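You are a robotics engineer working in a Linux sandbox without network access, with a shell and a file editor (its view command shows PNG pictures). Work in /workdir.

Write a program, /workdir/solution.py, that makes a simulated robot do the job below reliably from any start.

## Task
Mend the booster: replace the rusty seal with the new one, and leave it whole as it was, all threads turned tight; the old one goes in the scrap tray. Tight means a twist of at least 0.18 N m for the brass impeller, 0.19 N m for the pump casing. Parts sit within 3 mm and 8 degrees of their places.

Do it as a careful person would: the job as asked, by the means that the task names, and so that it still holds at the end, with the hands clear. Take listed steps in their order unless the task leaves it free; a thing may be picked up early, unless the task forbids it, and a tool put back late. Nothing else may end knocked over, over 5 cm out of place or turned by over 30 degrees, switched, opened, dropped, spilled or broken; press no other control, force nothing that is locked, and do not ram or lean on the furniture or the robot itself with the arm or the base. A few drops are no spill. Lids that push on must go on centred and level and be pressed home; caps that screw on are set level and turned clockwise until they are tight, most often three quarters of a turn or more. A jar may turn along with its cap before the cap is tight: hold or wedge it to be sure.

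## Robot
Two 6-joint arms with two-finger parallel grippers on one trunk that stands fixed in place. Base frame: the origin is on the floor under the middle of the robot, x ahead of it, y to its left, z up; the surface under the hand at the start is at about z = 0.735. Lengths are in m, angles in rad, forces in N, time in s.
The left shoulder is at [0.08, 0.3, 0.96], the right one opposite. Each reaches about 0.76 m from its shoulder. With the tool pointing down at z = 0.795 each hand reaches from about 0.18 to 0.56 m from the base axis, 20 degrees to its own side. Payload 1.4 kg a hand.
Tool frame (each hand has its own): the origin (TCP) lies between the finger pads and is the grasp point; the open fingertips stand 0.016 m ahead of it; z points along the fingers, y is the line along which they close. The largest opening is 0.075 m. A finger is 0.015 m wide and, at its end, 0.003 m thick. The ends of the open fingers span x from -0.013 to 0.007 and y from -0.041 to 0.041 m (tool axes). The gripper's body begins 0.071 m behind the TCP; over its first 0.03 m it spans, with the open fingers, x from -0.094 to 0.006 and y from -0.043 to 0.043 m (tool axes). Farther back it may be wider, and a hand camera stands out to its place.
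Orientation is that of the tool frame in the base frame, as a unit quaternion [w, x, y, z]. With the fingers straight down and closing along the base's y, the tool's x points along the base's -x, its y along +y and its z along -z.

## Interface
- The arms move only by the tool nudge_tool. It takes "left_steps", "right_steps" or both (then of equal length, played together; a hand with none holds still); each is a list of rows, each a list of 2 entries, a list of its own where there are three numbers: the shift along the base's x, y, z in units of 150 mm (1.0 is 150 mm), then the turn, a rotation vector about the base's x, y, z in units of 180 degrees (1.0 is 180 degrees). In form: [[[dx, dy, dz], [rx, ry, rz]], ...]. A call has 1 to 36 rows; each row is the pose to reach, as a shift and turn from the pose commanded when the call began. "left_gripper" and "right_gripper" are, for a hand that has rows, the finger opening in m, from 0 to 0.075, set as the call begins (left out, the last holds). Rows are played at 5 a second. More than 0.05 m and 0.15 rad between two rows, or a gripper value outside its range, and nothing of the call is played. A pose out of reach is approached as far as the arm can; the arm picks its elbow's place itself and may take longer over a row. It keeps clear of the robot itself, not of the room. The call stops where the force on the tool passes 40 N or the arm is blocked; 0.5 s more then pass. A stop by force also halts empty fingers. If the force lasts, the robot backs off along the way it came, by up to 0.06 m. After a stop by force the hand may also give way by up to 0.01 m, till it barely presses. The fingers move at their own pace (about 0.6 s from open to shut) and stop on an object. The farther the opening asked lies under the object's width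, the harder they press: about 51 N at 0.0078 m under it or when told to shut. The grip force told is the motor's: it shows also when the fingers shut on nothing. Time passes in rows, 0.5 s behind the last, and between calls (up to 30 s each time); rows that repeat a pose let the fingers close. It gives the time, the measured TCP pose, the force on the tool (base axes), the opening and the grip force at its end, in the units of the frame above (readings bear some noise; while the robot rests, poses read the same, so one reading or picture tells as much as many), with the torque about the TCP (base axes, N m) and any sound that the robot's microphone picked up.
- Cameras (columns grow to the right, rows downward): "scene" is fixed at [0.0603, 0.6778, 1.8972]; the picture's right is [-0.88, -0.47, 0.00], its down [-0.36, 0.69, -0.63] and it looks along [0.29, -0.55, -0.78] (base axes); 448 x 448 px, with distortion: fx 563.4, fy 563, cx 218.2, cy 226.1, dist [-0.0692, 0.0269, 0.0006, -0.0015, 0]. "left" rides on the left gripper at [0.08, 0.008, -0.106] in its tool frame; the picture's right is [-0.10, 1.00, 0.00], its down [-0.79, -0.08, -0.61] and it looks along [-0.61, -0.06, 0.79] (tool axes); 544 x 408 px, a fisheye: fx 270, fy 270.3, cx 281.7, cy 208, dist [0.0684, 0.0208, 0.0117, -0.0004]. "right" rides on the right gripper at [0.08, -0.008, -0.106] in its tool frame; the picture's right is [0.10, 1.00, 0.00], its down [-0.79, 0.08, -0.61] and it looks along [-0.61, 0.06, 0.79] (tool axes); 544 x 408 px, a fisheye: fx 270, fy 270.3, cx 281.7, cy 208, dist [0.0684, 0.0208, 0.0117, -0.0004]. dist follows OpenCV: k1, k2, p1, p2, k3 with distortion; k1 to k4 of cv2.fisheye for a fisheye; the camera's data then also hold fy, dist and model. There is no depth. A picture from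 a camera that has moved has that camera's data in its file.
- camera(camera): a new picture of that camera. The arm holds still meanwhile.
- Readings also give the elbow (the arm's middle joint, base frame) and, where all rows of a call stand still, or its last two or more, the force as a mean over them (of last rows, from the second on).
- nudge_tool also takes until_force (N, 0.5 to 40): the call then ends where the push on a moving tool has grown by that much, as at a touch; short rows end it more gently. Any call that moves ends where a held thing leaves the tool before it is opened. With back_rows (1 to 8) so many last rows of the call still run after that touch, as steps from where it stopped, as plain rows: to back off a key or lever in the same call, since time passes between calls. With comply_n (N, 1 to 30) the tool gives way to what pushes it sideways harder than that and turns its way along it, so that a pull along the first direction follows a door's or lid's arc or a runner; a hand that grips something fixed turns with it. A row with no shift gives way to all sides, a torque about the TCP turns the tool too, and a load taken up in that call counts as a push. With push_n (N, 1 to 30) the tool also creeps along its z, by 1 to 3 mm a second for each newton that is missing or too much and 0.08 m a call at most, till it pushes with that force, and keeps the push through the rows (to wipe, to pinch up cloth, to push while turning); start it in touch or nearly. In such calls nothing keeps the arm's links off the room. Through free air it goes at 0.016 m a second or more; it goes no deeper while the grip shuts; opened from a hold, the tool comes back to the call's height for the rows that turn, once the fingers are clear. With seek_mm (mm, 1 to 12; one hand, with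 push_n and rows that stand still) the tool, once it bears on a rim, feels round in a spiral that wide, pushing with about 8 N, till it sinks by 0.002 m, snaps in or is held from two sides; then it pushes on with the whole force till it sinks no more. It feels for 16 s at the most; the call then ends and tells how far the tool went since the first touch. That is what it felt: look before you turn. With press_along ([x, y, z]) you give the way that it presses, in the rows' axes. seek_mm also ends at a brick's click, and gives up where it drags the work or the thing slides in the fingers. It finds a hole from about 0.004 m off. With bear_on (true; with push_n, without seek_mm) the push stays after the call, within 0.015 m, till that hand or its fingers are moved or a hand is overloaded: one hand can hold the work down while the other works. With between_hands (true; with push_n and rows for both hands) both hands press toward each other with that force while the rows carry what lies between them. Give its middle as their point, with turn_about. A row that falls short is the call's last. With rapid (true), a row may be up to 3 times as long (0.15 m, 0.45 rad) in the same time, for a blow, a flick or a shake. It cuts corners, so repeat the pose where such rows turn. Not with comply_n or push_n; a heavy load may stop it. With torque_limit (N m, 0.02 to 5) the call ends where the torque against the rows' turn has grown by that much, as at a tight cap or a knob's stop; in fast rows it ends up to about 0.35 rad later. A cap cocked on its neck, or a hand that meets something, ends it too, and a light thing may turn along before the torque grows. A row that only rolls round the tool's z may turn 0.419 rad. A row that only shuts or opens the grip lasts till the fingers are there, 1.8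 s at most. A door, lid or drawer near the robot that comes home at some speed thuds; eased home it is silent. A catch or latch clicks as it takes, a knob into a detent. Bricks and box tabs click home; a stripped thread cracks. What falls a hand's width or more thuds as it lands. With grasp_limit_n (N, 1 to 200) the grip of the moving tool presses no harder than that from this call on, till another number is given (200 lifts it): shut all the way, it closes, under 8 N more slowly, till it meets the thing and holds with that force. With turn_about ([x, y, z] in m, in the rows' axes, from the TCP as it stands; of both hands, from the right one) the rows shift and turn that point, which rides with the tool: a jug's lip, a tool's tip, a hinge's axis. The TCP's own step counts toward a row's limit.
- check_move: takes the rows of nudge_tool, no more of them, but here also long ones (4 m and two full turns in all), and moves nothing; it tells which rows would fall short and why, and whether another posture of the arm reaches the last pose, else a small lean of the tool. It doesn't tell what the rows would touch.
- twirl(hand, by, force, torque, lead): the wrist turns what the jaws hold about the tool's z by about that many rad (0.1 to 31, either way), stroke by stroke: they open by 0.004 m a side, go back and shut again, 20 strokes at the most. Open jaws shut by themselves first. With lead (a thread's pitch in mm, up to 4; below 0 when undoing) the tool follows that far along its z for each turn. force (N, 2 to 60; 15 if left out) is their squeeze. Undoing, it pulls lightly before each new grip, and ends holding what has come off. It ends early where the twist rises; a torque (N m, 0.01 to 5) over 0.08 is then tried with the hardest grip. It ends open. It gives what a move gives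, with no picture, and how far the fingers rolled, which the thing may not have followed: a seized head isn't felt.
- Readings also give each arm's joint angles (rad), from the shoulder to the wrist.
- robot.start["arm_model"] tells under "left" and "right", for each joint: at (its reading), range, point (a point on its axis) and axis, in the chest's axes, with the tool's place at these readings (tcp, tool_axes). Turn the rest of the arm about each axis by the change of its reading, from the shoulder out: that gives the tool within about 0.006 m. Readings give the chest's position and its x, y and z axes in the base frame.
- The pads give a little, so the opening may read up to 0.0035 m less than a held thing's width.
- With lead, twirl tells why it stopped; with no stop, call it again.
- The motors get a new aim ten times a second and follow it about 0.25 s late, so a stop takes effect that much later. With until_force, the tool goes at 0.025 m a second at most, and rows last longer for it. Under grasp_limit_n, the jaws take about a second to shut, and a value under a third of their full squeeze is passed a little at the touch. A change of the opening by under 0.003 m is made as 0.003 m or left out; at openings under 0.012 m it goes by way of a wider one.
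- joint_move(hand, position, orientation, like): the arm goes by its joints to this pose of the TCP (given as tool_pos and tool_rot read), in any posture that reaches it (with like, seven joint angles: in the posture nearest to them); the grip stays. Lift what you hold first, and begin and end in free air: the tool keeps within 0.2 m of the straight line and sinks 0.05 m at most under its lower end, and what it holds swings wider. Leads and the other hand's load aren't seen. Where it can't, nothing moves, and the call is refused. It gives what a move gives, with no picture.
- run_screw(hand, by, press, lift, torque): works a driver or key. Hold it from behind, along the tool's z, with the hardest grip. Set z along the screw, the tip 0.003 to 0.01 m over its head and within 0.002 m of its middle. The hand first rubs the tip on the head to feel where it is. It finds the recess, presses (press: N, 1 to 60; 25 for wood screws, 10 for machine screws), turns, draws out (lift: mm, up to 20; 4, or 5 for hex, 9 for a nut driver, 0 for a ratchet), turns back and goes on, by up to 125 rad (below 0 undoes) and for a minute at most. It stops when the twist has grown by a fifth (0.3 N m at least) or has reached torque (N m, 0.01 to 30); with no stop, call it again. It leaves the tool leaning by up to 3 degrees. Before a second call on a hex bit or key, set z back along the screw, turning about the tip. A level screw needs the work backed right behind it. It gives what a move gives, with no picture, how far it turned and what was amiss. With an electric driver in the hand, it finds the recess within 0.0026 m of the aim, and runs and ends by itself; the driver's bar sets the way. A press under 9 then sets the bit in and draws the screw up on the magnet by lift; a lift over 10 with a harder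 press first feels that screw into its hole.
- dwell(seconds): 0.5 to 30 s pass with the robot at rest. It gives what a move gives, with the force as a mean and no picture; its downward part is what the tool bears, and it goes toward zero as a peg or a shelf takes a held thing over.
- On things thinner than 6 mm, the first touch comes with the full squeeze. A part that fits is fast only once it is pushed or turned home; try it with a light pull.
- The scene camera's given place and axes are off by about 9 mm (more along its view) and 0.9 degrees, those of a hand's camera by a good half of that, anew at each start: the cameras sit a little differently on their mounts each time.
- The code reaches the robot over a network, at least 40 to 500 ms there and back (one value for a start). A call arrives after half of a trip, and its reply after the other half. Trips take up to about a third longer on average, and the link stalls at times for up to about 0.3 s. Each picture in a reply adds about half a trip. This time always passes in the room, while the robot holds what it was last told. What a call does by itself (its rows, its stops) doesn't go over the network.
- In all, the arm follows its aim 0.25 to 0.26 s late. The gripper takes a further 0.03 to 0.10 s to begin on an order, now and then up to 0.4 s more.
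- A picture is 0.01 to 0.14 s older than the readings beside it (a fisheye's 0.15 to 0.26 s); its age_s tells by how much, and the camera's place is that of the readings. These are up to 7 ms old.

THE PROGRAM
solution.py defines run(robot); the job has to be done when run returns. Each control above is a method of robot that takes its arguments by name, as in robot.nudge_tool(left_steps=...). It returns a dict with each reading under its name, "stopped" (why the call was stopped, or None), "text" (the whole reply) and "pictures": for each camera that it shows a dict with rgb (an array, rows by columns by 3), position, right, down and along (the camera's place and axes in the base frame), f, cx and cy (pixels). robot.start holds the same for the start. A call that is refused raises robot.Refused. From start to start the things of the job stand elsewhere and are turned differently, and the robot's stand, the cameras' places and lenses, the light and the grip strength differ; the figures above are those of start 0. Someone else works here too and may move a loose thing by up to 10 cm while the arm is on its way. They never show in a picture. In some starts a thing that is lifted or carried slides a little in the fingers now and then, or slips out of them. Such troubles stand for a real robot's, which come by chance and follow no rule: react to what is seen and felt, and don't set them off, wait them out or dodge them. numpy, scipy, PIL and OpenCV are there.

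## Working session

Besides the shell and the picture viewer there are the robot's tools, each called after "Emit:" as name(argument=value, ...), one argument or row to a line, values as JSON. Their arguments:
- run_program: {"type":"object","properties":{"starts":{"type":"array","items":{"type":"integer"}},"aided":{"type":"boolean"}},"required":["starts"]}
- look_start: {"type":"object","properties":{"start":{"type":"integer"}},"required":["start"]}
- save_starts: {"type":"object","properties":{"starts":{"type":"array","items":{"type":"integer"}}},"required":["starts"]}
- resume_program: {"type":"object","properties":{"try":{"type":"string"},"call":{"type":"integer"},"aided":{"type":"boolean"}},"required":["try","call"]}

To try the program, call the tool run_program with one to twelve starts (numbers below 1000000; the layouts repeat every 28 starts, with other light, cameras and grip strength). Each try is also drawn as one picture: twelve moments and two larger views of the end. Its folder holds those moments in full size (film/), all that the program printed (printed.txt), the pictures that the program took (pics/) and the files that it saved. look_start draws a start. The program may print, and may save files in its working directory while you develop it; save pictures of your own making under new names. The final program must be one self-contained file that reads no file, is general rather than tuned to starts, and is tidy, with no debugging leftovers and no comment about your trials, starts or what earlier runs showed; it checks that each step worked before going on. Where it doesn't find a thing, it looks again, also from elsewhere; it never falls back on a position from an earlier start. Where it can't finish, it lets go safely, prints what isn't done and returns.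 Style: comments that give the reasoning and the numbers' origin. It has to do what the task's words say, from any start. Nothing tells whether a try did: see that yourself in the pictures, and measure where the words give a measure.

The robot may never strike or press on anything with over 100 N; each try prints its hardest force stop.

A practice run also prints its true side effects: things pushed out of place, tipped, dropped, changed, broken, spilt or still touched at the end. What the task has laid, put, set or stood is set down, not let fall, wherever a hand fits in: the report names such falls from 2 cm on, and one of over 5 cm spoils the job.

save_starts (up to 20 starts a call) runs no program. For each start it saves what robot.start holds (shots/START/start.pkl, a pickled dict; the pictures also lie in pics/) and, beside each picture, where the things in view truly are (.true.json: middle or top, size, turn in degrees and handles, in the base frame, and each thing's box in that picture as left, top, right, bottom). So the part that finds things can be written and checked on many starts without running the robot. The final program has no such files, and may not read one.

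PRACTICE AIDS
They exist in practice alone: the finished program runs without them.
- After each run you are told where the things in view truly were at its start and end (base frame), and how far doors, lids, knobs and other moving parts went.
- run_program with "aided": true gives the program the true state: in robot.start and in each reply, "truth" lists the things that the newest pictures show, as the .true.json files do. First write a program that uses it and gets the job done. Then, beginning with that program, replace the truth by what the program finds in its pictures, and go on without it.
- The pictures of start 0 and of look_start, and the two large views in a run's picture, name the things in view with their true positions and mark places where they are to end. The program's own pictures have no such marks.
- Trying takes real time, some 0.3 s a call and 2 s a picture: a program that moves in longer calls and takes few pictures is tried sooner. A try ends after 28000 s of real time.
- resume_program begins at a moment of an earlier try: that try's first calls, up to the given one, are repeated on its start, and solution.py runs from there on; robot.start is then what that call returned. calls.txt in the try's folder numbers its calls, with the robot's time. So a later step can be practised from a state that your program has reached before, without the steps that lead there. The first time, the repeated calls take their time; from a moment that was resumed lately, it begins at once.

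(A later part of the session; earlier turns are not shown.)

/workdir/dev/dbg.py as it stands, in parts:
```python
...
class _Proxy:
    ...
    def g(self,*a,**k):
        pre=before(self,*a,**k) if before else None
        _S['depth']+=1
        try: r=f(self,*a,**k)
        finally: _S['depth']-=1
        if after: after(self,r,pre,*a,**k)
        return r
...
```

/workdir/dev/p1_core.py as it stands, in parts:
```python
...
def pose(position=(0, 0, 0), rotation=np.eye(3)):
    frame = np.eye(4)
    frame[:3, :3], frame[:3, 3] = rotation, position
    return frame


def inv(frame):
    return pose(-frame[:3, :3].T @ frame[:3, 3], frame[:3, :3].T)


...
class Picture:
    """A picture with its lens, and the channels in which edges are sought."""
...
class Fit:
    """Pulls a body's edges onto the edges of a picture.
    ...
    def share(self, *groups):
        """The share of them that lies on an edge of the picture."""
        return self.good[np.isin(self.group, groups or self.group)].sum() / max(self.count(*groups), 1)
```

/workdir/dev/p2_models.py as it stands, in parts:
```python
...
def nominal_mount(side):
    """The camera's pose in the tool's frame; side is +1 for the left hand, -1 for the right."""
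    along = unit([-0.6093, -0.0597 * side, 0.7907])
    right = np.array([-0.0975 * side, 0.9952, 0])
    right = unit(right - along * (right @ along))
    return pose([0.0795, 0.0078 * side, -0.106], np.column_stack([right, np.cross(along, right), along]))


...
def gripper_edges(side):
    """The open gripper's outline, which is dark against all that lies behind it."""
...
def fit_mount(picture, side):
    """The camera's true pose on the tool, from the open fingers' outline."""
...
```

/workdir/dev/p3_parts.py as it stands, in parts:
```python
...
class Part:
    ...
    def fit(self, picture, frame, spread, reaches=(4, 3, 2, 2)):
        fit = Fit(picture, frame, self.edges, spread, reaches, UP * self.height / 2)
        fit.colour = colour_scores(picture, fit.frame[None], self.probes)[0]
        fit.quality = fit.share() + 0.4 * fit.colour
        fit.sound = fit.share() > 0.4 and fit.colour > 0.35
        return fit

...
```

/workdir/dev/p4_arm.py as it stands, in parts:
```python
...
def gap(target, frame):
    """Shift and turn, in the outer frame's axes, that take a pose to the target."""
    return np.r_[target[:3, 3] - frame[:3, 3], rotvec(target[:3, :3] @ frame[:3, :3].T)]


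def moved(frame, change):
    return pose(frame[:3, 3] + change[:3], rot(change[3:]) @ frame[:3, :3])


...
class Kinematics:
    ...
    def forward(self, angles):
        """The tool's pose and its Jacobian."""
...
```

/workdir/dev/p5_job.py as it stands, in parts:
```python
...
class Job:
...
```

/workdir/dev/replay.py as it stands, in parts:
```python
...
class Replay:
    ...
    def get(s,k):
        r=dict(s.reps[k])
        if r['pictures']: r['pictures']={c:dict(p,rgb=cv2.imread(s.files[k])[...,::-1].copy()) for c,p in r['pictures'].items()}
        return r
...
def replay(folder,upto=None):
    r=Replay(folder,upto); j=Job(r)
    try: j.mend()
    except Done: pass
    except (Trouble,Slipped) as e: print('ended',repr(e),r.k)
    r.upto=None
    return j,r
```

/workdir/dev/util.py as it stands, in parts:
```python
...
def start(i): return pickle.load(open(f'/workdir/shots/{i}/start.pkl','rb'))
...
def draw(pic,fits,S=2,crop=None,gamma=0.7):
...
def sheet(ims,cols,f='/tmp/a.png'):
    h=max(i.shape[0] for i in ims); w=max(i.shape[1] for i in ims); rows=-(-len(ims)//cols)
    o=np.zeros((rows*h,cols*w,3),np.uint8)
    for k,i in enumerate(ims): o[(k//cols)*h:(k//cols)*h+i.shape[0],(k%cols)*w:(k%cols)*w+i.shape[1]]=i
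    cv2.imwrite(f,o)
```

Emit:
run_program(
  starts=[1,2,3,4,5,6],
  aided=true,
)

```text
start 1: the program ran to its end; ended at 204 s after 94 calls; force stops 0; side effects: bp body was pushed out of place; picture: runs/020_start1/film.png
truly, at the start (base frame, m): new seal middle [0.38, 0.07, 0.757], turned -12.0 degrees; pump casing middle [0.432, -0.05, 0.876], turned -90.0 degrees; scrap tray top [0.502, -0.305, 0.751], turned -90.0 degrees; scrap tray middle [0.502, -0.305, 0.759], turned -90.0 degrees; booster pump body middle [0.439, -0.05, 0.808], turned -90.0 degrees; seal repair kit board middle [0.432, -0.05, 0.757], turned -90.0 degrees; seal repair leaflet middle [0.784, -0.137, 0.868], turned -74.0 degrees
truly, at the end (base frame, m): new seal middle [0.38, 0.07, 0.757], turned -12.0 degrees; white diffuser middle [0.406, -0.106, 0.863], turned -49.0 degrees; pump casing middle [0.407, -0.105, 0.877], turned 88.0 degrees; scrap tray top [0.502, -0.305, 0.751], turned -90.0 degrees; booster pump body middle [0.412, -0.101, 0.808], turned -50.0 degrees; seal repair kit board middle [0.432, -0.05, 0.757], turned -90.0 degrees; scrap tray middle [0.502, -0.305, 0.759], turned -90.0 degrees; seal repair leaflet middle [0.784, -0.137, 0.868], turned -74.0 degrees
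Not done: the casing can't be gripped on the pump
calls 94 pics 18 t 204.2 cpu 3

start 2: the program ran to its end; ended at 175 s after 82 calls; force stops 0; side effects: none; picture: runs/020_start2/film.png
truly, at the start (base frame, m): new seal middle [0.281, 0.214, 0.757], turned 151.0 degrees; brass impeller middle [0.382, 0.05, 0.866], turned -90.0 degrees; pump casing middle [0.382, 0.05, 0.876], turned -90.0 degrees; scrap tray top [0.452, -0.205, 0.751], turned -90.0 degrees; scrap tray middle [0.452, -0.205, 0.759], turned -90.0 degrees; booster pump body middle [0.389, 0.05, 0.808], turned -90.0 degrees; seal repair kit board middle [0.382, 0.05, 0.757], turned -90.0 degrees; seal repair leaflet middle [0.743, 0.107, 0.868], turned -86.0 degrees
truly, at the end (base frame, m): new seal middle [0.281, 0.214, 0.757], turned 151.0 degrees; pump casing middle [0.373, 0.043, 0.879], turned -70.0 degrees; scrap tray top [0.452, -0.205, 0.751], turned -90.0 degrees; booster pump body middle [0.38, 0.043, 0.808], turned -97.0 degrees; seal repair kit board middle [0.382, 0.05, 0.757], turned -90.0 degrees; scrap tray middle [0.452, -0.205, 0.759], turned -90.0 degrees; seal repair leaflet middle [0.743, 0.107, 0.868], turned -86.0 degrees
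Not done: the pump isn't where it was
calls 82 pics 17 t 174.8 cpu 3

start 3: the program ran to its end; ended at 165 s after 80 calls; force stops 0; side effects: none; picture: runs/020_start3/film.png
truly, at the start (base frame, m): new seal middle [0.416, 0.284, 0.757], turned -114.0 degrees; pump casing middle [0.432, 0.05, 0.876], turned -90.0 degrees; scrap tray middle [0.502, -0.205, 0.759], turned -90.0 degrees; booster pump body middle [0.439, 0.05, 0.808], turned -90.0 degrees; seal repair kit board middle [0.432, 0.05, 0.757], turned -90.0 degrees
truly, at the end (base frame, m): new seal middle [0.416, 0.284, 0.757], turned -114.0 degrees; pump casing middle [0.41, 0.036, 0.877], turned 81.0 degrees; scrap tray top [0.502, -0.205, 0.751], turned -90.0 degrees; booster pump body middle [0.417, 0.034, 0.808], turned -107.0 degrees; seal repair kit board middle [0.432, 0.05, 0.757], turned -90.0 degrees; scrap tray middle [0.502, -0.205, 0.759], turned -90.0 degrees; seal repair leaflet middle [0.803, 0.037, 0.868], turned -107.0 degrees
Not done: the pump isn't where it was
calls 80 pics 17 t 164.8 cpu 3

start 4: the program ran to its end; ended at 506 s after 185 calls; force stops 1, the hardest at 40 N; side effects: bp body was pushed out of place; picture: runs/020_start4/film.png
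truly, at the start (base frame, m): new seal middle [0.303, 0.211, 0.757], turned -132.0 degrees; pump casing middle [0.432, 0.0, 0.876], turned -90.0 degrees; scrap tray top [0.502, -0.255, 0.751], turned -90.0 degrees; scrap tray middle [0.502, -0.255, 0.759], turned -90.0 degrees; booster pump body middle [0.439, 0.0, 0.808], turned -90.0 degrees; seal repair kit board middle [0.432, 0.0, 0.757], turned -90.0 degrees; seal repair leaflet middle [0.778, -0.093, 0.868], turned -74.0 degrees
truly, at the end (base frame, m): new seal middle [0.247, 0.198, 0.757], turned -129.0 degrees; white diffuser middle [0.331, -0.286, 0.771], turned -102.0 degrees; brass impeller middle [0.362, -0.058, 0.868], turned 4.0 degrees; pump casing middle [0.338, -0.169, 0.783], turned -60.0 degrees; rusty seal middle [0.362, -0.058, 0.849], turned -122.0 degrees; scrap tray top [0.476, -0.254, 0.751], turned -86.0 degrees; booster pump body middle [0.368, -0.062, 0.808], turned -123.0 degrees; seal repair kit board middle [0.388, -0.004, 0.757], turned -86.0 degrees; scrap tray middle [0.476, -0.254, 0.759], turned -86.0 degrees; seal repair leaflet middle [0.778, -0.093, 0.868], turned -74.0 degrees
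Not done: the pump isn't where it was
calls 185 pics 31 t 505.0 cpu 8

start 5: the program ran to its end; ended at 144 s after 65 calls; force stops 0; side effects: bp body was pushed out of place; bp casing is still touched; picture: runs/020_start5/film.png
truly, at the start (base frame, m): new seal middle [0.334, 0.097, 0.757], turned 59.0 degrees; brass impeller middle [0.432, -0.1, 0.866], turned -90.0 degrees; pump casing middle [0.432, -0.1, 0.876], turned -90.0 degrees; scrap tray top [0.502, -0.355, 0.751], turned -90.0 degrees; scrap tray middle [0.502, -0.355, 0.759], turned -90.0 degrees; booster pump body middle [0.439, -0.1, 0.808], turned -90.0 degrees; seal repair kit board middle [0.432, -0.1, 0.757], turned -90.0 degrees
truly, at the end (base frame, m): new seal middle [0.334, 0.097, 0.757], turned 59.0 degrees; pump casing middle [0.453, -0.149, 0.878], turned 129.0 degrees; scrap tray top [0.502, -0.355, 0.751], turned -90.0 degrees; booster pump body middle [0.459, -0.153, 0.808], turned -125.0 degrees; seal repair kit board middle [0.432, -0.1, 0.757], turned -90.0 degrees; scrap tray middle [0.502, -0.355, 0.759], turned -90.0 degrees; seal repair leaflet middle [0.768, 0.002, 0.868], turned -95.0 degrees
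Not done: the pump isn't where it was
calls 65 pics 15 t 143.5 cpu 3

start 6: the program ran to its end; ended at 216 s after 106 calls; force stops 0; side effects: bp diffuser is still touched; picture: runs/020_start6/film.png
truly, at the start (base frame, m): new seal middle [0.276, 0.113, 0.757], turned -8.0 degrees; brass impeller middle [0.382, -0.05, 0.866], turned -90.0 degrees; pump casing middle [0.382, -0.05, 0.876], turned -90.0 degrees; scrap tray top [0.452, -0.305, 0.751], turned -90.0 degrees; scrap tray middle [0.452, -0.305, 0.759], turned -90.0 degrees; booster pump body middle [0.389, -0.05, 0.808], turned -90.0 degrees; seal repair kit board middle [0.382, -0.05, 0.757], turned -90.0 degrees; seal repair leaflet middle [0.698, 0.02, 0.868], turned -81.0 degrees
truly, at the end (base frame, m): new seal middle [0.276, 0.113, 0.757], turned -8.0 degrees; white diffuser middle [0.308, -0.329, 0.785], turned -135.0 degrees; brass impeller middle [0.382, -0.05, 0.866], turned -90.0 degrees; pump casing middle [0.323, -0.208, 0.783], turned -71.0 degrees; rusty seal middle [0.382, -0.05, 0.849], turned -90.0 degrees; scrap tray top [0.452, -0.305, 0.751], turned -90.0 degrees; scrap tray middle [0.452, -0.305, 0.759], turned -90.0 degrees; booster pump body middle [0.389, -0.05, 0.808], turned -90.0 degrees; seal repair kit board middle [0.382, -0.05, 0.757], turned -90.0 degrees
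Not done: something is in the way under the diffuser
calls 106 pics 22 t 215.7 cpu 5
```

```bash
cd /workdir; for s in 1 2; do echo "#### $s"; cat runs/020_start$s/log.txt | cut -c1-200; done
```

```text
#### 1
   4    3.2 bearings left shift [-433.2 55.0 -0.8] off [-0.1 0.0 0.0 -0.2 -1.1 1.1] wood [4.965  0.5081 0.1703] [0.432, -0.05, 0.757]
   4    3.2 standing new seal True sh 0.66 c 0.72 [-53.0 121.9 748.3] [-0.0] err [-1.0 1.9 1.3] ttilt 0 tyaw -12.0
   9    9.9 bearings right shift [-443.1 42.2 9.0] off [0.2 -0.3 -0.3 -0.3 0.2 -1.8] wood [5.0904 0.4912 0.1668] [0.432, -0.05, 0.757]
   9    9.9 tray True [ 0.0736 -0.2556  0.747 ] [0.502, -0.305, 0.759]
  10   13.0 worker right [27.0] [-31.9 99.9]
  10   13.0 == take_off casing
  12   17.7   look r [16.7 -8.4 949.8] y99 sh 0.96/169 sur [15.3 -6.6 -4.3] [0.1 0.6 -0.3] pump [0.1 -1.4] [-0.5]
  15   22.2   look r [-11.5 -0.2 946.1] y34 sh 0.92/206 sur [-12.2 2.0 -0.8] [0.5 -0.3 0.3] pump [1.0 -1.3] [-0.3]
  17   25.6   look r [-4.9 14.1 948.6] y-32 sh 0.95/183 sur [-5.7 16.4 -0.7] [-0.3 -0.9 -0.2] pump [0.6 1.8] [0.1]
  17   25.6   on_pump casing sh 0.74 c 0.87 [2.1 0.7 839.5] [-0.9 0.8] err [1.6 1.2 -0.5] ttilt 0 tyaw -90.0
  19   28.0   look r [-0.1 -1.9 945.1] y-1 sh 0.97/154 sur [-0.5 -3.7 -0.5] [0.1 -0.3 0.1] pump [0.8 1.5] [0.0]
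  21   34.2   settle 2 [0.3 0.2 -0.2] [0.0 -0.0 -0.1]
  26   39.3   lower False to 913.3 lag [7.5] [0.2 1.6 31.8] [-0.4 0.5 24.1] [-0.1 -0.1 16.4] [-0.2 -0.1 8.1] [0.7 0.2 3.9]
  29   48.3   settle 3 [-0.6 -0.1 -3.5] [-0.2 0.5 0.1]
  30   50.7   grip True w 0.0396 pads-place [0.9 -2.6 71.1]
  31   55.1   swing [101.2] made [102.9] lag [1.8] T -0.15 F [-4.8, 3.3, 2.5] w 0.0396 err [-16.0 10.5 -1.1] ttilt 0 tyaw 12.0
  34   62.3   look r [11.3 -6.7 909.9] y-19 sh 0.95/144 sur [0.4 2.6 1.6] [0.1 -0.1 -0.1] pump [0.5 1.2] [-0.1]
  37   71.5   settle 3 [-6.4 3.9 -1.5] [0.8 1.3 0.7]
  38   74.5   grip False w 0.0 pads-place [11.6 -12.8 77.2]
  41   78.0   look r [15.8 -9.3 922.2] y-20 sh 0.95/135 sur [-0.2 0.7 -0.7] [-0.2 0.2 0.0] pump [0.6 1.1] [0.0]
  43   84.8   settle 2 [0.7 -0.2 1.1] [0.2 -0.4 0.0]
  46   87.8   lower False to 914.2 lag [-9.9] [0.1 -0.1 5.5] [-0.1 0.8 2.8] [1.0 -1.1 3.2]
  48   93.9   settle 2 [-0.0 0.5 -2.4] [0.3 0.2 -0.5]
  49   96.1   grip True w 0.0399 pads-place [-6.0 -6.3 71.0]
  50  101.9   swing [146.7] made [150.2] lag [1.9] T -0.11 F [-12.9, 5.1, 1.4] w 0.0396 err [-22.2 8.8 -0.9] ttilt 2 tyaw 75.0
  53  108.6   look r [29.4 -35.8 901.0] y-20 sh 0.94/108 sur [2.3 -1.3 1.7] [0.2 -0.1 -0.1] pump [0.3 0.6] [0.0]
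  56  118.1   settle 3 [7.1 -4.1 -5.8] [-0.0 -0.6 -1.2]
  57  120.3   grip False w 0.0444 pads-place [-8.6 0.8 73.8]
  60  123.9   look r [24.7 -32.1 928.5] y-20 sh 0.95/119 sur [-1.3 0.6 0.0] [-0.1 0.2 0.2] pump [0.4 -0.1] [0.1]
  62  130.4   settle 2 [-1.0 0.8 1.3] [0.0 -0.2 0.1]
  65  133.4   lower False to 915.4 lag [-4.8] [0.3 0.5 11.7] [0.1 -0.1 6.2] [-0.4 0.4 6.3]
  68  142.5   settle 3 [-1.4 0.7 -4.7] [0.6 0.2 -0.2]
  69  144.7   grip True w 0.0396 pads-place [-1.0 -6.0 73.0]
  70  150.1   swing [133.1] made [137.0] lag [0.3] T -0.03 F [-12.4, 5.0, 5.7] w 0.0396 err [-20.4 11.7 -1.3] ttilt 4 tyaw -43.0
  73  157.0   look r [47.2 -45.1 889.0] y-19 sh 0.75/77 sur [0.8 -1.9 2.2] [0.1 -0.1 -0.1] pump [0.4 -0.1] [0.1]
  76  166.4   settle 3 [-3.2 -1.5 -4.0] [-0.2 0.8 0.0]
  77  168.9   grip False w 0.0 pads-place [-4.3 -4.9 61.2]
  80  172.7   look r [46.6 -41.4 915.7] y-19 sh 0.89/88 sur [0.8 1.2 0.1] [0.1 0.2 0.1] pump [0.4 -0.1] [0.1]
  83  182.3   settle 3 [-4.2 -2.6 -4.1] [-0.7 1.3 0.2]
  84  184.7   grip False w 0.0 pads-place [-3.6 -4.8 62.7]
  87  188.5   look r [47.2 -40.5 917.2] y-18 sh 0.90/87 sur [-0.0 0.0 -0.0] [0.0 0.1 0.0] pump [0.4 -0.1] [0.1]
  90  198.0   settle 3 [-2.5 -0.8 -5.0] [0.2 0.6 0.1]
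  91  200.4   grip False w 0.0 pads-place [-4.6 -3.2 61.3]
  94  204.2   look r [47.1 -42.1 918.5] y-24 sh 0.94/85 sur [0.2 0.1 0.1] [0.0 -0.0 0.0] pump [0.4 -0.1] [0.1]
  94  204.2 END
#### 2
   4    3.5 bearings left shift [-369.4 -42.6 0.4] off [-0.2 0.3 0.3 3.4 -1.1 2.3] wood [4.9961 0.4641 0.1675] [0.382, 0.05, 0.757]
   4    3.5 standing new seal True sh 0.50 c 0.50 [-100.8 164.4 745.1] [-0.0] err [0.2 0.4 -1.9] ttilt 0 tyaw 151.0
   9   11.1 bearings right shift [-374.4 -55.4 8.3] off [0.0 0.1 0.1 3.7 -0.5 -0.2] wood [4.8249 0.4547 0.1675] [0.382, 0.05, 0.757]
   9   11.1 tray True [ 0.0741 -0.2557  0.747 ] [0.452, -0.205, 0.759]
  10   14.8 worker left [27.0] [-105.6 26.1]
  10   14.8 == take_off casing
  12   18.6   look l [2.9 2.3 947.6] y26 sh 0.91/146 sur [0.9 0.3 -2.0] [0.6 0.2 0.0] pump [0.7 0.0] [0.1]
  14   22.4   look l [-2.2 -0.4 946.1] y-40 sh 0.93/176 sur [-2.4 0.0 0.2] [0.1 0.3 -0.5] pump [0.1 0.0] [-0.1]
  16   26.1   look l [1.1 -0.2 950.4] y-105 sh 0.98/155 sur [1.3 0.1 2.0] [0.2 -0.1 0.3] pump [-0.3 0.2] [0.0]
  16   26.1   on_pump casing sh 0.77 c 0.88 [0.4 0.9 841.3] [-0.5 -0.2] err [0.1 0.8 1.3] ttilt 0 tyaw -90.0
  18   29.4   look l [-0.9 3.5 945.7] y-60 sh 0.96/176 sur [-0.5 2.3 -1.2] [-0.1 -0.0 0.1] pump [-0.4 0.3] [-0.2]
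  19   33.0   settle 1 [-0.1 0.4 -1.9] [0.1 0.2 -0.3]
  25   39.9   lower True to 913.3 lag [2.1] [0.6 -1.0 34.0] [0.2 -0.7 26.7] [-0.4 0.2 18.1] [-0.0 0.4 10.3] [-0.8 -0.2 1.4] [0.1 0.1 -1.0]
  26   42.3   grip True w 0.0395 pads-place [0.5 0.5 66.4]
  27   46.0   swing [85.8] made [85.0] lag [-0.8] T -0.06 F [-0.6, 0.0, 0.5] w 0.0395 err [1.0 2.6 1.5] ttilt 0 tyaw -5.0
  30   52.9   look l [-1.2 -3.8 908.0] y-94 sh 0.95/126 sur [1.7 -1.1 0.4] [-0.0 0.3 -0.1] pump [0.1 0.3] [-0.0]
  32   59.6   settle 2 [-0.2 0.3 -0.7] [0.1 -0.0 -0.1]
  33   61.9   grip False w 0.0445 pads-place [-0.5 -0.1 68.5]
  36   65.0   look l [0.8 -1.6 932.6] y-94 sh 0.94/155 sur [0.7 1.3 0.1] [0.0 0.0 0.3] pump [0.1 0.4] [0.2]
  38   72.2   settle 2 [-1.0 0.2 -0.8] [-0.1 -0.3 -0.1]
  42   76.9   lower True to 914.0 lag [-0.5] [0.5 -0.1 17.4] [1.1 -1.5 11.5] [-0.1 -0.3 2.6] [-0.6 0.4 -0.9]
  43   79.3   grip True w 0.0395 pads-place [-0.3 0.3 67.2]
  44   85.2   swing [139.6] made [140.0] lag [1.3] T -0.07 F [-0.7, 6.5, -0.8] w 0.0395 err [3.0 2.8 2.0] ttilt 0 tyaw 117.0
  47   92.1   look l [-6.3 -8.1 909.4] y-94 sh 0.95/137 sur [-0.1 -0.9 0.0] [0.1 -0.1 -0.2] pump [0.3 0.5] [0.3]
  50  102.0   settle 3 [-0.4 0.0 0.6] [-0.0 0.1 0.2]
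  51  104.3   grip False w 0.0447 pads-place [0.2 0.2 66.5]
  54  107.6   look l [-5.1 -3.5 933.4] y-94 sh 0.94/161 sur [0.1 0.8 -0.0] [-0.0 0.0 0.1] pump [0.0 0.7] [0.5]
  56  114.8   settle 2 [0.8 -0.7 1.2] [0.1 -0.0 -0.2]
  59  118.2   lower True to 915.2 lag [-1.5] [1.0 -0.6 17.9] [0.8 -1.0 9.8] [-1.1 0.5 -0.0]
  60  120.6   grip True w 0.0395 pads-place [0.9 0.6 67.8]
  61  125.0   swing [100.2] made [99.7] lag [-0.7] T 0.01 F [4.8, -2.5, 0.3] w 0.0395 err [2.1 0.1 1.7] ttilt 0 tyaw 175.0
  64  131.9   look l [-11.1 -1.4 910.2] y-94 sh 0.91/170 sur [-1.8 -1.6 -0.1] [0.1 -0.5 0.1] pump [-0.5 1.2] [0.6]
  67  141.7   settle 3 [-0.2 0.3 0.1] [0.1 -0.0 -0.1]
  68  144.1   grip False w 0.0452 pads-place [-1.0 0.0 67.8]
  71  147.4   look l [-13.5 1.3 933.7] y-94 sh 0.93/173 sur [0.9 2.5 -0.2] [-0.1 0.4 -0.0] pump [-0.3 1.0] [0.6]
  73  154.7   settle 2 [0.8 -0.1 -0.9] [-0.0 -0.5 -0.0]
  77  159.3   lower True to 916.0 lag [0.3] [0.6 -0.0 17.3] [-0.9 0.5 8.8] [0.7 -1.0 2.4] [0.0 -0.3 -0.9]
  78  161.8   grip True w 0.0395 pads-place [-1.2 0.8 65.4]
  79  167.8   swing [148.0] made [146.0] lag [-1.7] T -0.08 F [3.5, -1.9, -1.8] w 0.0395 err [2.0 5.0 2.7] ttilt 1 tyaw -66.0
  82  174.8 END
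```

```bash
cd /workdir; cat > /tmp/t.py <<'E'
exec(open('dev/env.py').read()); exec(open('dev/replay.py').read())
ims=[]
for s in (1,2,3,4,5,6):
    r=Replay(f'runs/020_start{s}')
    for k,side in ((1,1),(6,-1)):
        p=Picture(list(r.get(k)['pictures'].values())[0])
        mount=nominal_mount(side); edges=gripper_edges(side)
        fits=[Fit(p, inv(mount), lambda eye: edges, [0.0035] * 3 + [0.005] * 3, [14, 8, 5, 3, 2, 2], mount[:3, 3], [dx, dy, dz, 0, 0, 0])
            for dx, dz in ((0.004, 0.004), (-0.004, -0.004), (0.004, -0.004), (-0.004, 0.004)) for dy in (-0.005, 0, 0.005)]
        f=max(fits,key=lambda f:f.merit)
        print(s,side,round(f.share(),2),round(f.merit,1),f.x[:3]*1000,np.degrees(f.x[3:]),[round(g.merit) for g in fits])
        if side<0: ims.append(draw(p,[f],2,(100,150,470,350)))
sheet(ims,2)
E
python /tmp/t.py; grep -h bearings runs/020_*/log.txt | cut -c1-120
```

```text
1 1 0.96 124.0 [-0.0638  0.7752 -1.6672] [ 0.1924 -0.5784 -0.0686] [124, 124, 124, 124, 124, 124, 124, 124, 124, 124, 124, 124]
1 -1 0.88 106.4 [-6.9266  4.2777  9.1328] [-0.6089  0.2032  0.3528] [106, 106, 106, 50, 50, 50, 55, 50, 50, 106, 106, 106]
2 1 0.92 119.5 [ 5.7477 -0.3182  1.0544] [0.1338 0.2763 0.1974] [119, 120, 119, 46, 46, 119, 119, 119, 119, 119, 120, 119]
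2 -1 0.87 108.5 [-4.5354 -1.8878 11.1892] [-0.2457 -0.1523  0.0634] [108, 108, 108, 38, 39, 41, 39, 39, 50, 108, 108, 108]
3 1 0.96 124.9 [-2.7733 -1.578   2.4624] [ 0.4571  0.0545 -0.0594] [125, 125, 125, 125, 125, 125, 125, 125, 125, 125, 125, 125]
3 -1 0.94 121.4 [ 0.8867 -0.9547  0.202 ] [0.5207 0.2183 0.0293] [121, 121, 121, 121, 121, 121, 121, 121, 121, 121, 121, 121]
4 1 0.96 126.0 [-3.142  -0.6031  1.6802] [ 0.2065  0.2605 -0.0791] [126, 126, 126, 126, 126, 126, 126, 126, 126, 126, 126, 126]
4 -1 0.92 119.7 [-0.5755 -3.3735  0.7484] [-0.5077  0.0222  0.1779] [120, 120, 120, 120, 120, 120, 120, 120, 120, 120, 120, 120]
5 1 0.94 123.0 [ 1.6996 -2.7743  3.4904] [-0.033  -0.1241  0.1868] [123, 123, 123, 33, 123, 43, 123, 123, 123, 123, 123, 123]
5 -1 0.83 107.3 [-1.3808  1.2305  7.6055] [-0.1654  0.0047  0.0604] [107, 107, 107, 44, 44, 45, 58, 44, 44, 107, 107, 107]
6 1 0.97 126.5 [-4.3524  0.813   2.7096] [ 0.2856  0.1231 -0.1053] [126, 126, 126, 126, 126, 126, 126, 126, 126, 126, 126, 126]
6 -1 0.88 114.9 [0.6587 4.4742 2.0432] [-0.0163 -0.069  -0.1668] [42, 115, 115, 24, 34, 115, 115, 115, 115, 42, 115, 115]
   4    3.2 bearings left shift [-433.2 55.0 -0.8] off [-0.1 0.0 0.0 -0.2 -1.1 1.1] wood [4.965  0.5081 0.1703] [0.432, 
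   9    9.9 bearings right shift [-443.1 42.2 9.0] off [0.2 -0.3 -0.3 -0.3 0.2 -1.8] wood [5.0904 0.4912 0.1668] [0.432,
   4    3.5 bearings left shift [-369.4 -42.6 0.4] off [-0.2 0.3 0.3 3.4 -1.1 2.3] wood [4.9961 0.4641 0.1675] [0.382, 0
   9   11.1 bearings right shift [-374.4 -55.4 8.3] off [0.0 0.1 0.1 3.7 -0.5 -0.2] wood [4.8249 0.4547 0.1675] [0.382, 
   4    3.4 bearings left shift [-433.7 -47.5 2.6] off [-0.1 -0.0 -0.0 0.6 0.9 0.7] wood [4.8626 0.5552 0.194 ] [0.432, 
   9   10.8 bearings right shift [-441.5 -49.9 1.8] off [0.2 -0.2 -0.2 -1.8 0.9 -2.2] wood [5.0074 0.5457 0.191 ] [0.432
   4    4.0 bearings left shift [-438.2 5.9 1.8] off [-0.1 -0.1 -0.1 -0.7 -0.4 0.8] wood [4.91   0.5135 0.1878] [0.432, 
   9   13.1 bearings right shift [-437.4 -6.9 0.2] off [-0.2 -0.1 -0.1 -0.8 -1.7 2.1] wood [4.9373 0.5142 0.1796] [0.432
   4    3.3 bearings left shift [-429.2 110.5 4.2] off [-0.1 -0.0 -0.0 1.2 -2.3 1.4] wood [4.8206 0.6499 0.2475] [0.432,
   9   10.6 bearings right shift [-442.3 97.3 6.2] off [0.1 -0.3 -0.3 -1.2 -0.3 -0.5] wood [4.7737 0.6094 0.2205] [0.432
   4    3.1 bearings left shift [-385.2 49.7 3.5] off [-0.2 -0.1 -0.1 0.5 2.4 1.6] wood [4.7915 0.4919 0.1669] [0.382, -
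   9    9.9 bearings right shift [-384.4 45.9 0.7] off [-0.0 -0.0 -0.0 -0.2 -1.4 0.8] wood [4.8705 0.5205 0.1929] [0.382
```

View /tmp/a.png

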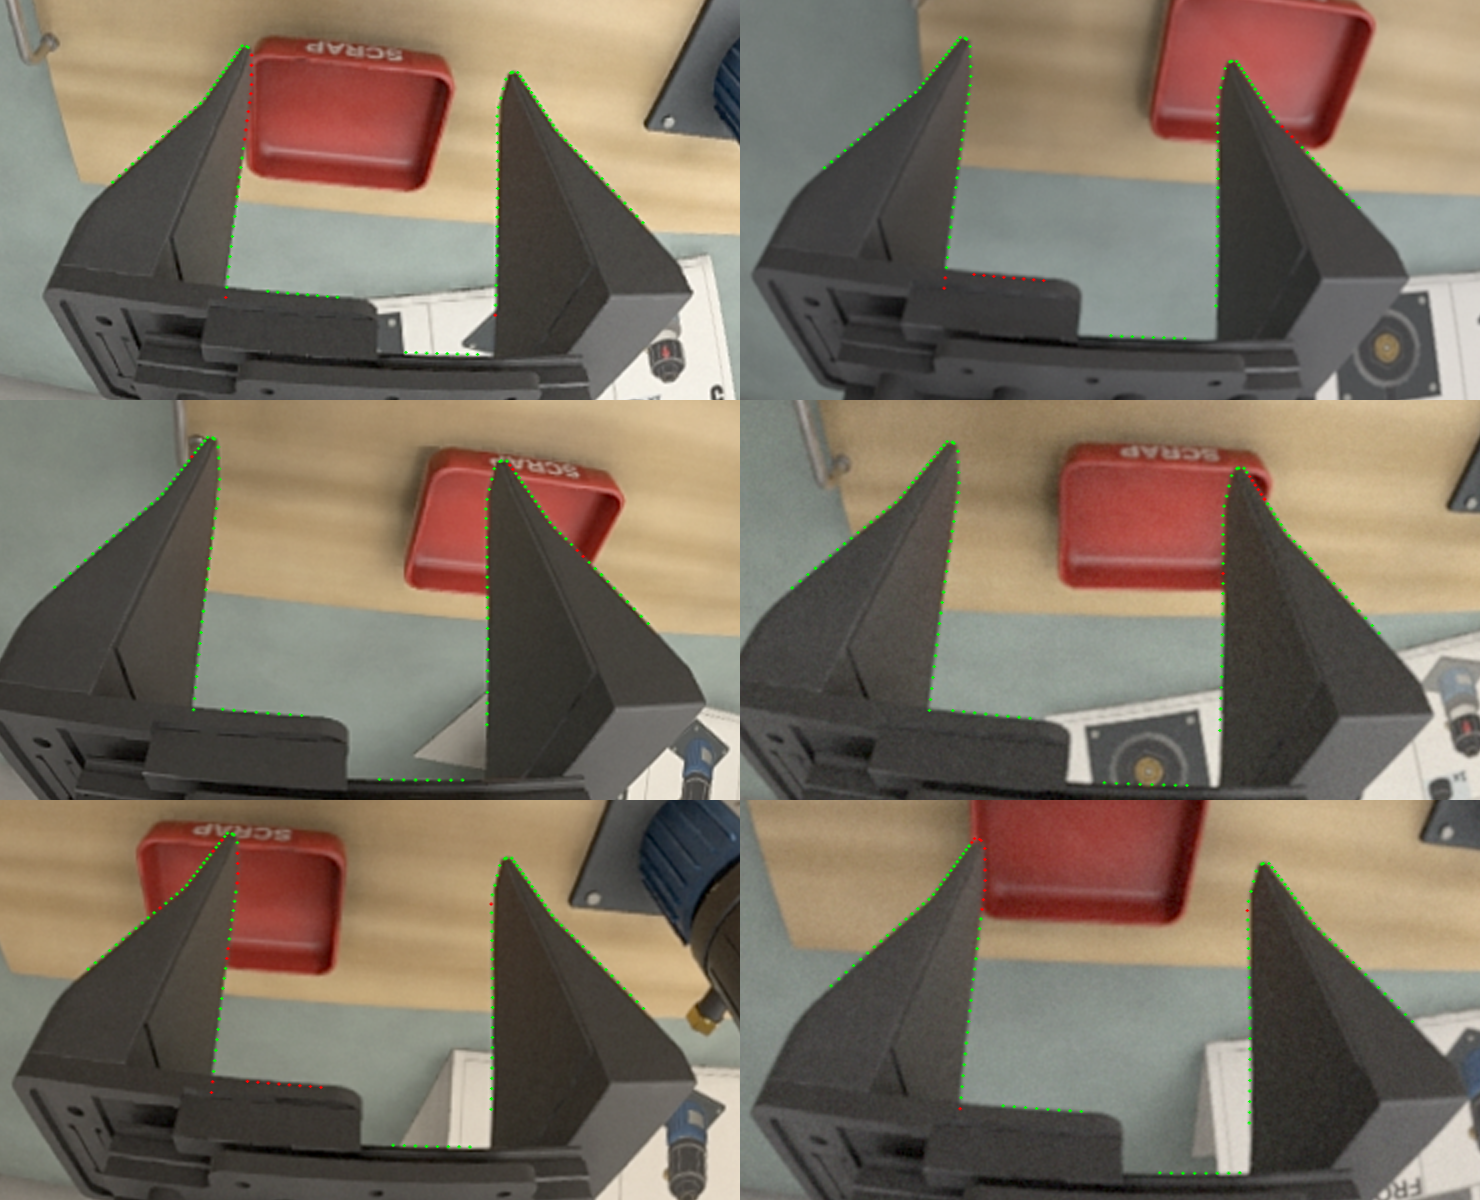

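```bash
cd /workdir; cat > /tmp/t.py <<'E'
exec(open('dev/env.py').read()); exec(open('dev/replay.py').read())
for s in (1,2,3,4,5,6):
    r=Replay(f'runs/020_start{s}')
    for k,side,name in ((1,1,'left'),(6,-1,'right')):
        rep=r.get(k); d=rep['pictures'][name]
        p=Picture(d)
        w,*xyz=rep[name+'_tool_rot']; read=pose(rep[name+'_tool_pos'],Rotation.from_quat([*xyz,w]).as_matrix())
        g=inv(read)@p.given
        m=fit_mount(p,side)
        print(s,name,d['f'],d['fy'],d['cx'],d['cy'],d['dist'],rep[name+'_width'],'given-nom',(g-nominal_mount(side))[:3,3]*1000,np.degrees(gap(g,nominal_mount(side))[3:]),'fit-nom',(m-nominal_mount(side))[:3,3]*1000)
E
python /tmp/t.py; cat dev/ba.py
```

```text
def bundle(items,g,sig,rounds=6,reach=(4,3,2,2,2,2)):
    """items: (picture, frame, model(eye,g), spread, pivot); refines the dict g"""
    keys=list(sig); g=dict(g); g0=dict(g); S=np.array([sig[k] for k in keys]); X=[()]*len(items)
    for it in range(rounds):
        r=reach[min(it,len(reach)-1)]
        H=np.diag(1/S**2); b=np.array([g0[k]-g[k] for k in keys])/S**2; fits=[]
        for j,(p,F,model,SP,piv) in enumerate(items):
            SP=np.array(SP)
            f=Fit(p,F,lambda e:model(e,g),SP,[r,r],piv,X[j]); X[j]=f.x; fits.append(f)
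            eye=inv(f.frame)[:3,3]; E=model(eye,g); P0=E.arrays()[0]
            pts,pix,n,ch,sg,_,wt=edge_pixels(p,lambda P,_:apply(f.frame,P),E)
            if len(pts)<8: continue
            seen=p.shows(p.project(apply(f.frame,P0)))
            off,st=p.edge_offsets(pix,n,ch,sg,r)
            w=wt*np.clip((st-1.5)/4,0,1)/(1+(off/(0.35*r))**2)**2/0.6**2
            A=[]
            for k in keys:
                P1=model(eye,{**g,k:g[k]+1e-7}).arrays()[0]
                if len(P1)!=len(P0): P1=2*P0-model(eye,{**g,k:g[k]-1e-7}).arrays()[0]
                A.append(((p.project(apply(f.frame,P1[seen]))-pix)*n).sum(1)/1e-7)
            A=np.array(A).T
            B=np.array([((p.project(apply(F@about(piv,y[3:],y[:3]),pts))-pix)*n).sum(1)/1e-6 for y in f.x+np.eye(6)*1e-6]).T
            HB=B.T@(B*w[:,None])+np.diag(1/SP**2); bB=B.T@(w*off)-f.x/SP**2; C=A.T@(B*w[:,None])
            H=H+A.T@(A*w[:,None])-C@np.linalg.solve(HB,C.T); b=b+A.T@(w*off)-C@np.linalg.solve(HB,bB)
        d=np.linalg.solve(H,b)
        for k,v in zip(keys,d): g[k]+=v
    sd=np.sqrt(np.diag(np.linalg.inv(H)))
    print('share',np.mean([f.share() for f in fits]).round(3),min(f.share() for f in fits),' '.join(f'{k}={g[k]:.5f}({s*1e3:.2f})' for k,s in zip(keys,sd)))
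    return g,fitsTraceback (most recent call last):
  File "/tmp/t.py", line 7, in <module>
    w,*xyz=rep[name+'_tool_rot']; read=pose(rep[name+'_tool_pos'],Rotation.from_quat([*xyz,w]).as_matrix())
           ~~~^^^^^^^^^^^^^^^^^^
KeyError: 'left_tool_rot'
```

```bash
cd /workdir; cat > /tmp/t.py <<'E'
exec(open('dev/env.py').read()); exec(open('dev/replay.py').read())
for s in (1,2,3,4,5,6):
    r=Replay(f'runs/020_start{s}')
    if s==1: print(r.get(1).keys(), r.get(1)['text'][:600])
    for k,side,name in ((1,1,'left'),(6,-1,'right')):
        rep=r.start; d=r.get(k)['pictures'][name]
        p=Picture(d)
        w,*xyz=rep[name+'_tool_rot']; read=pose(rep[name+'_tool_pos'],Rotation.from_quat([*xyz,w]).as_matrix())
        g=inv(read)@p.given
        m=fit_mount(p,side)
        print(s,name,d['f'],d['fy'],d['cx'],d['cy'],d['dist'],rep[name+'_width'],'given-nom',((g-nominal_mount(side))[:3,3]*1000).round(1),np.degrees(gap(g,nominal_mount(side))[3:]).round(1),'fit-nom',((m-nominal_mount(side))[:3,3]*1000).round(1))
E
python /tmp/t.py
```

```text
dict_keys(['stopped', 'text', 'taken', 'truth', 'pictures']) taken
1 left 270.0 270.3 281.7 208.0 [ 0.0684  0.0208  0.0117 -0.0004] 0.075 given-nom [-0.   0.3  0.1] [ 0.  -0.   0.2] fit-nom [ 0.1 -0.8  1.7]
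1 right 270.0 270.3 281.7 208.0 [ 0.0684  0.0208  0.0117 -0.0004] 0.075 given-nom [-5.3  0.5  4.8] [-0.1  0.1  0. ] fit-nom [ 6.9 -4.2 -9.2]
2 left 270.0 270.3 281.7 208.0 [ 0.0684  0.0208  0.0117 -0.0004] 0.075 given-nom [ 0.1 -0.4  0.1] [-0.1 -0.2  0.1] fit-nom [-5.7  0.3 -1.1]
2 right 270.0 270.3 281.7 208.0 [ 0.0684  0.0208  0.0117 -0.0004] 0.075 given-nom [-2.2  0.6  2.4] [-0.1 -0.2 -0.1] fit-nom [  4.5   1.9 -11.2]
3 left 270.0 270.3 281.7 208.0 [ 0.0684  0.0208  0.0117 -0.0004] 0.075 given-nom [0.  0.1 0. ] [ 0. -0. -0.] fit-nom [ 2.8  1.6 -2.5]
3 right 270.0 270.3 281.7 208.0 [ 0.0684  0.0208  0.0117 -0.0004] 0.075 given-nom [-0.2  1.8  0.7] [-0.1 -0.   0.1] fit-nom [-0.9  1.  -0.2]
4 left 270.0 270.3 281.7 208.0 [ 0.0684  0.0208  0.0117 -0.0004] 0.0749 given-nom [ 0.  -0.3  0. ] [ 0.1 -0.   0.1] fit-nom [ 3.1  0.6 -1.7]
4 right 270.0 270.3 281.7 208.0 [ 0.0684  0.0208  0.0117 -0.0004] 0.0749 given-nom [1.3 0.6 0.2] [ 0. -0.  0.] fit-nom [ 0.6  3.4 -0.7]
5 left 270.0 270.3 281.7 208.0 [ 0.0684  0.0208  0.0117 -0.0004] 0.075 given-nom [-0.1  0.   0.1] [-0.1  0.  -0.1] fit-nom [-1.7  2.8 -3.5]
5 right 270.0 270.3 281.7 208.0 [ 0.0684  0.0208  0.0117 -0.0004] 0.075 given-nom [1.3 0.5 0.2] [-0. -0. -0.] fit-nom [ 1.4 -1.2 -7.6]
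6 left 270.0 270.3 281.7 208.0 [ 0.0684  0.0208  0.0117 -0.0004] 0.075 given-nom [ 0.  -0.1  0. ] [-0.   0.1  0.1] fit-nom [ 4.4 -0.8 -2.7]
6 right 270.0 270.3 281.7 208.0 [ 0.0684  0.0208  0.0117 -0.0004] 0.075 given-nom [1.5 1.3 0.4] [0.  0.  0.1] fit-nom [-0.6 -4.5 -2. ]
```

```bash
cd /workdir; cat > /tmp/t.py <<'E'
exec(open('dev/env.py').read()); exec(open('dev/replay.py').read())
from scipy.optimize import least_squares
for s in (1,2,3,5,6):
    rec=[]
    _l=Job.look
    def look(j,arm,strained=False):
        p=_l(j,arm,strained); rec.append((arm,arm.angles,arm.read,p.given,inv(p.frame),j.fit.share())); return p
    Job.look=look
    j,r=replay(f'runs/020_start{s}',19)
    Job.look=_l
    b=[t for t in r.start['truth'] if 'board' in t['name']][0]['centre']
    for arm,q,read,given,cam,sh in rec:
        cam=pose([b[0],b[1],0])@cam
        print(s,arm.name,'stale',(gap(given,read@nominal_mount(arm.side))[:3]*1000).round(1),'true-given in tool axes',(read[:3,:3].T@gap(cam,given)[:3]*1000).round(1),np.degrees(read[:3,:3].T@gap(cam,given)[3:]).round(1), np.degrees(q).round(0))
    print('mount-nom',((arm.mount-nominal_mount(arm.side))[:3,3]*1000).round(1),np.degrees(gap(arm.mount,nominal_mount(arm.side))[3:]).round(1))
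    def res(x):
        return np.concatenate([gap(pose([b[0],b[1],0])@cam, arm.kinematics.forward(q+x[:6])[0]@moved(nominal_mount(arm.side),x[6:]))/np.repeat([.001,.004],3) for _,q,_,_,cam,_ in rec]+[x[:6]/[.015,.015,.015,.05,.05,.05],x[6:9]/.02,x[9:]/.01])
    o=least_squares(res,np.zeros(12)); print('  fit offsets',np.degrees(o.x[:6]).round(1),'mount',(o.x[6:9]*1000).round(1),np.degrees(o.x[9:]).round(1),'rms',np.sqrt((o.fun**2).mean()).round(2))
E
python /tmp/t.py
```

```text
1 right stale [ 0.5  5.5 -2.6] true-given in tool axes [ 12.   -6.9 -17. ] [ 0.6 -0.3 -1.9] [ 29.  38.  62.  71.  65. -67.]
1 right stale [ 5.2  3.5 -2.7] true-given in tool axes [ 10.8 -10.8 -16.3] [ 0.2 -0.2 -2.1] [35. 23. 86. 43. 90.  3.]
1 right stale [ 6.4 -1.6 -2.5] true-given in tool axes [ 14.4  -9.2 -15.5] [ 0.2 -0.3 -2. ] [ 39.  37.  63.  70. 115.  71.]
1 right stale [ 6.7  0.5 -2.8] true-given in tool axes [ 15.2  -5.1 -15.3] [ 0.3 -0.9 -2. ] [ 36.  28.  78.  52. 105.  36.]
mount-nom [ 0.4 -0.8  1.3] [ 0.  0. -0.]
  fit offsets [ 0.1  0.3 -0.7  0.3  0.2 -1.8] mount [ 10.6  -3.7 -10.6] [ 0.2 -0.3 -0.1] rms 0.98
2 left stale [-0.2 -0.   0.2] true-given in tool axes [-13.9   7.    6.5] [-3.7  2.  -0.7] [ 45.  23.  82.  62. 116.  66.]
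2 left stale [-0.1  0.2 -0.1] true-given in tool axes [ 0.4  9.2 -3.5] [ 0.8  4.3 -2.1] [40. 12. 98. 39. 91. -2.]
2 left stale [-0.1  0.2  0.1] true-given in tool axes [ 7.4 -4.4 -4. ] [ 3.9  0.6 -4.4] [ 34.  22.  83.  61.  65. -71.]
2 left stale [-0.1  0.2 -0.2] true-given in tool axes [ 5.2  6.4 -5.8] [ 2.1  3.7 -3.3] [ 37.  13.  98.  40.  80. -22.]
mount-nom [-5.8  0.5 -0.8] [-0.1 -0.3 -0.2]
  fit offsets [-2.1  1.9  0.3  2.2 -0.7  0.5] mount [-10.2   1.1  -8.9] [ 0.8 -0.2 -0. ] rms 0.89
3 left stale [-0.3 -0.4 -0.2] true-given in tool axes [ 1.9  0.8 -0.5] [-1.5 -0.8 -0.6] [ 39.  35.  65.  70. 114.  68.]
3 left stale [-0.1  0.2 -0.1] true-given in tool axes [ 4.3  0.8 -4.6] [-1.1  0.9 -0.6] [34. 23. 85. 44. 88. -1.]
3 left stale [-0.1  0.1 -0.1] true-given in tool axes [ 4.1 -0.5 -6.6] [ 0.3  1.2 -1.4] [ 29.  34.  66.  69.  64. -69.]
3 left stale [-0.1  0.4 -1. ] true-given in tool axes [ 6.1  0.7 -7.2] [-0.8  1.3 -1.2] [ 32.  25.  83.  48.  76. -26.]
mount-nom [ 1.7  1.8 -0.5] [-0.1  0.   0. ]
  fit offsets [-0.1  0.5  0.4  0.1  1.2  0.8] mount [ 1.5  1.3 -7.7] [-0.2 -0.1 -0. ] rms 0.6
5 right stale [-1.6  1.  -0.4] true-given in tool axes [ -0.2  -0.5 -12.3] [ 1.8 -0.6 -1.1] [ 22.  30.  74.  68.  65. -68.]
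5 right stale [-1.5  0.2 -0.2] true-given in tool axes [ 2.6 -2.3 -9.8] [-0.2 -1.6 -0.5] [28. 19. 92. 44. 89.  1.]
5 right stale [-1.3  0.8 -0.4] true-given in tool axes [  3.5  -2.2 -11.8] [-1.3 -0.1  0.6] [ 33.  31.  73.  69. 116.  69.]
5 right stale [-1.7  0.2 -0.4] true-given in tool axes [  5.2   0.8 -10.2] [-0.7 -1.6  0.2] [ 30.  22.  88.  49. 104.  29.]
mount-nom [-0.4 -0.9 -2.7] [-0.  0.  0.]
  fit offsets [ 0.4 -1.7  0.  -0.2 -0.1 -0.1] mount [ 6.9 -1.3 -2.3] [ 0.3  0.2 -0. ] rms 0.78
6 right stale [-1.4  1.  -0.6] true-given in tool axes [ 3.8 -3.5 -5. ] [-0.1 -1.   0.7] [ 33.  25.  79.  66.  66. -70.]
6 right stale [-1.1  0.7 -0.6] true-given in tool axes [ 1.7 -7.8 -3.7] [-1.3  0.1  0.5] [38. 14. 97. 42. 91. -1.]
6 right stale [-1.3  1.3 -0.5] true-given in tool axes [-1.2 -5.8 -3. ] [-0.3  1.3  0.9] [ 44.  25.  80.  66. 117.  69.]
6 right stale [-1.4  1.3 -0.4] true-given in tool axes [ 1.7 -6.4 -3.3] [-1.1  0.7  0.4] [ 42.  18.  90.  52. 110.  39.]
mount-nom [-0.5 -4.6 -3. ] [0.  0.1 0. ]
  fit offsets [-0.5 -0.4 -0.   0.3 -1.2  0.2] mount [ 2.8 -4.7 -1. ] [-0.2  0.2  0. ] rms 0.65
```

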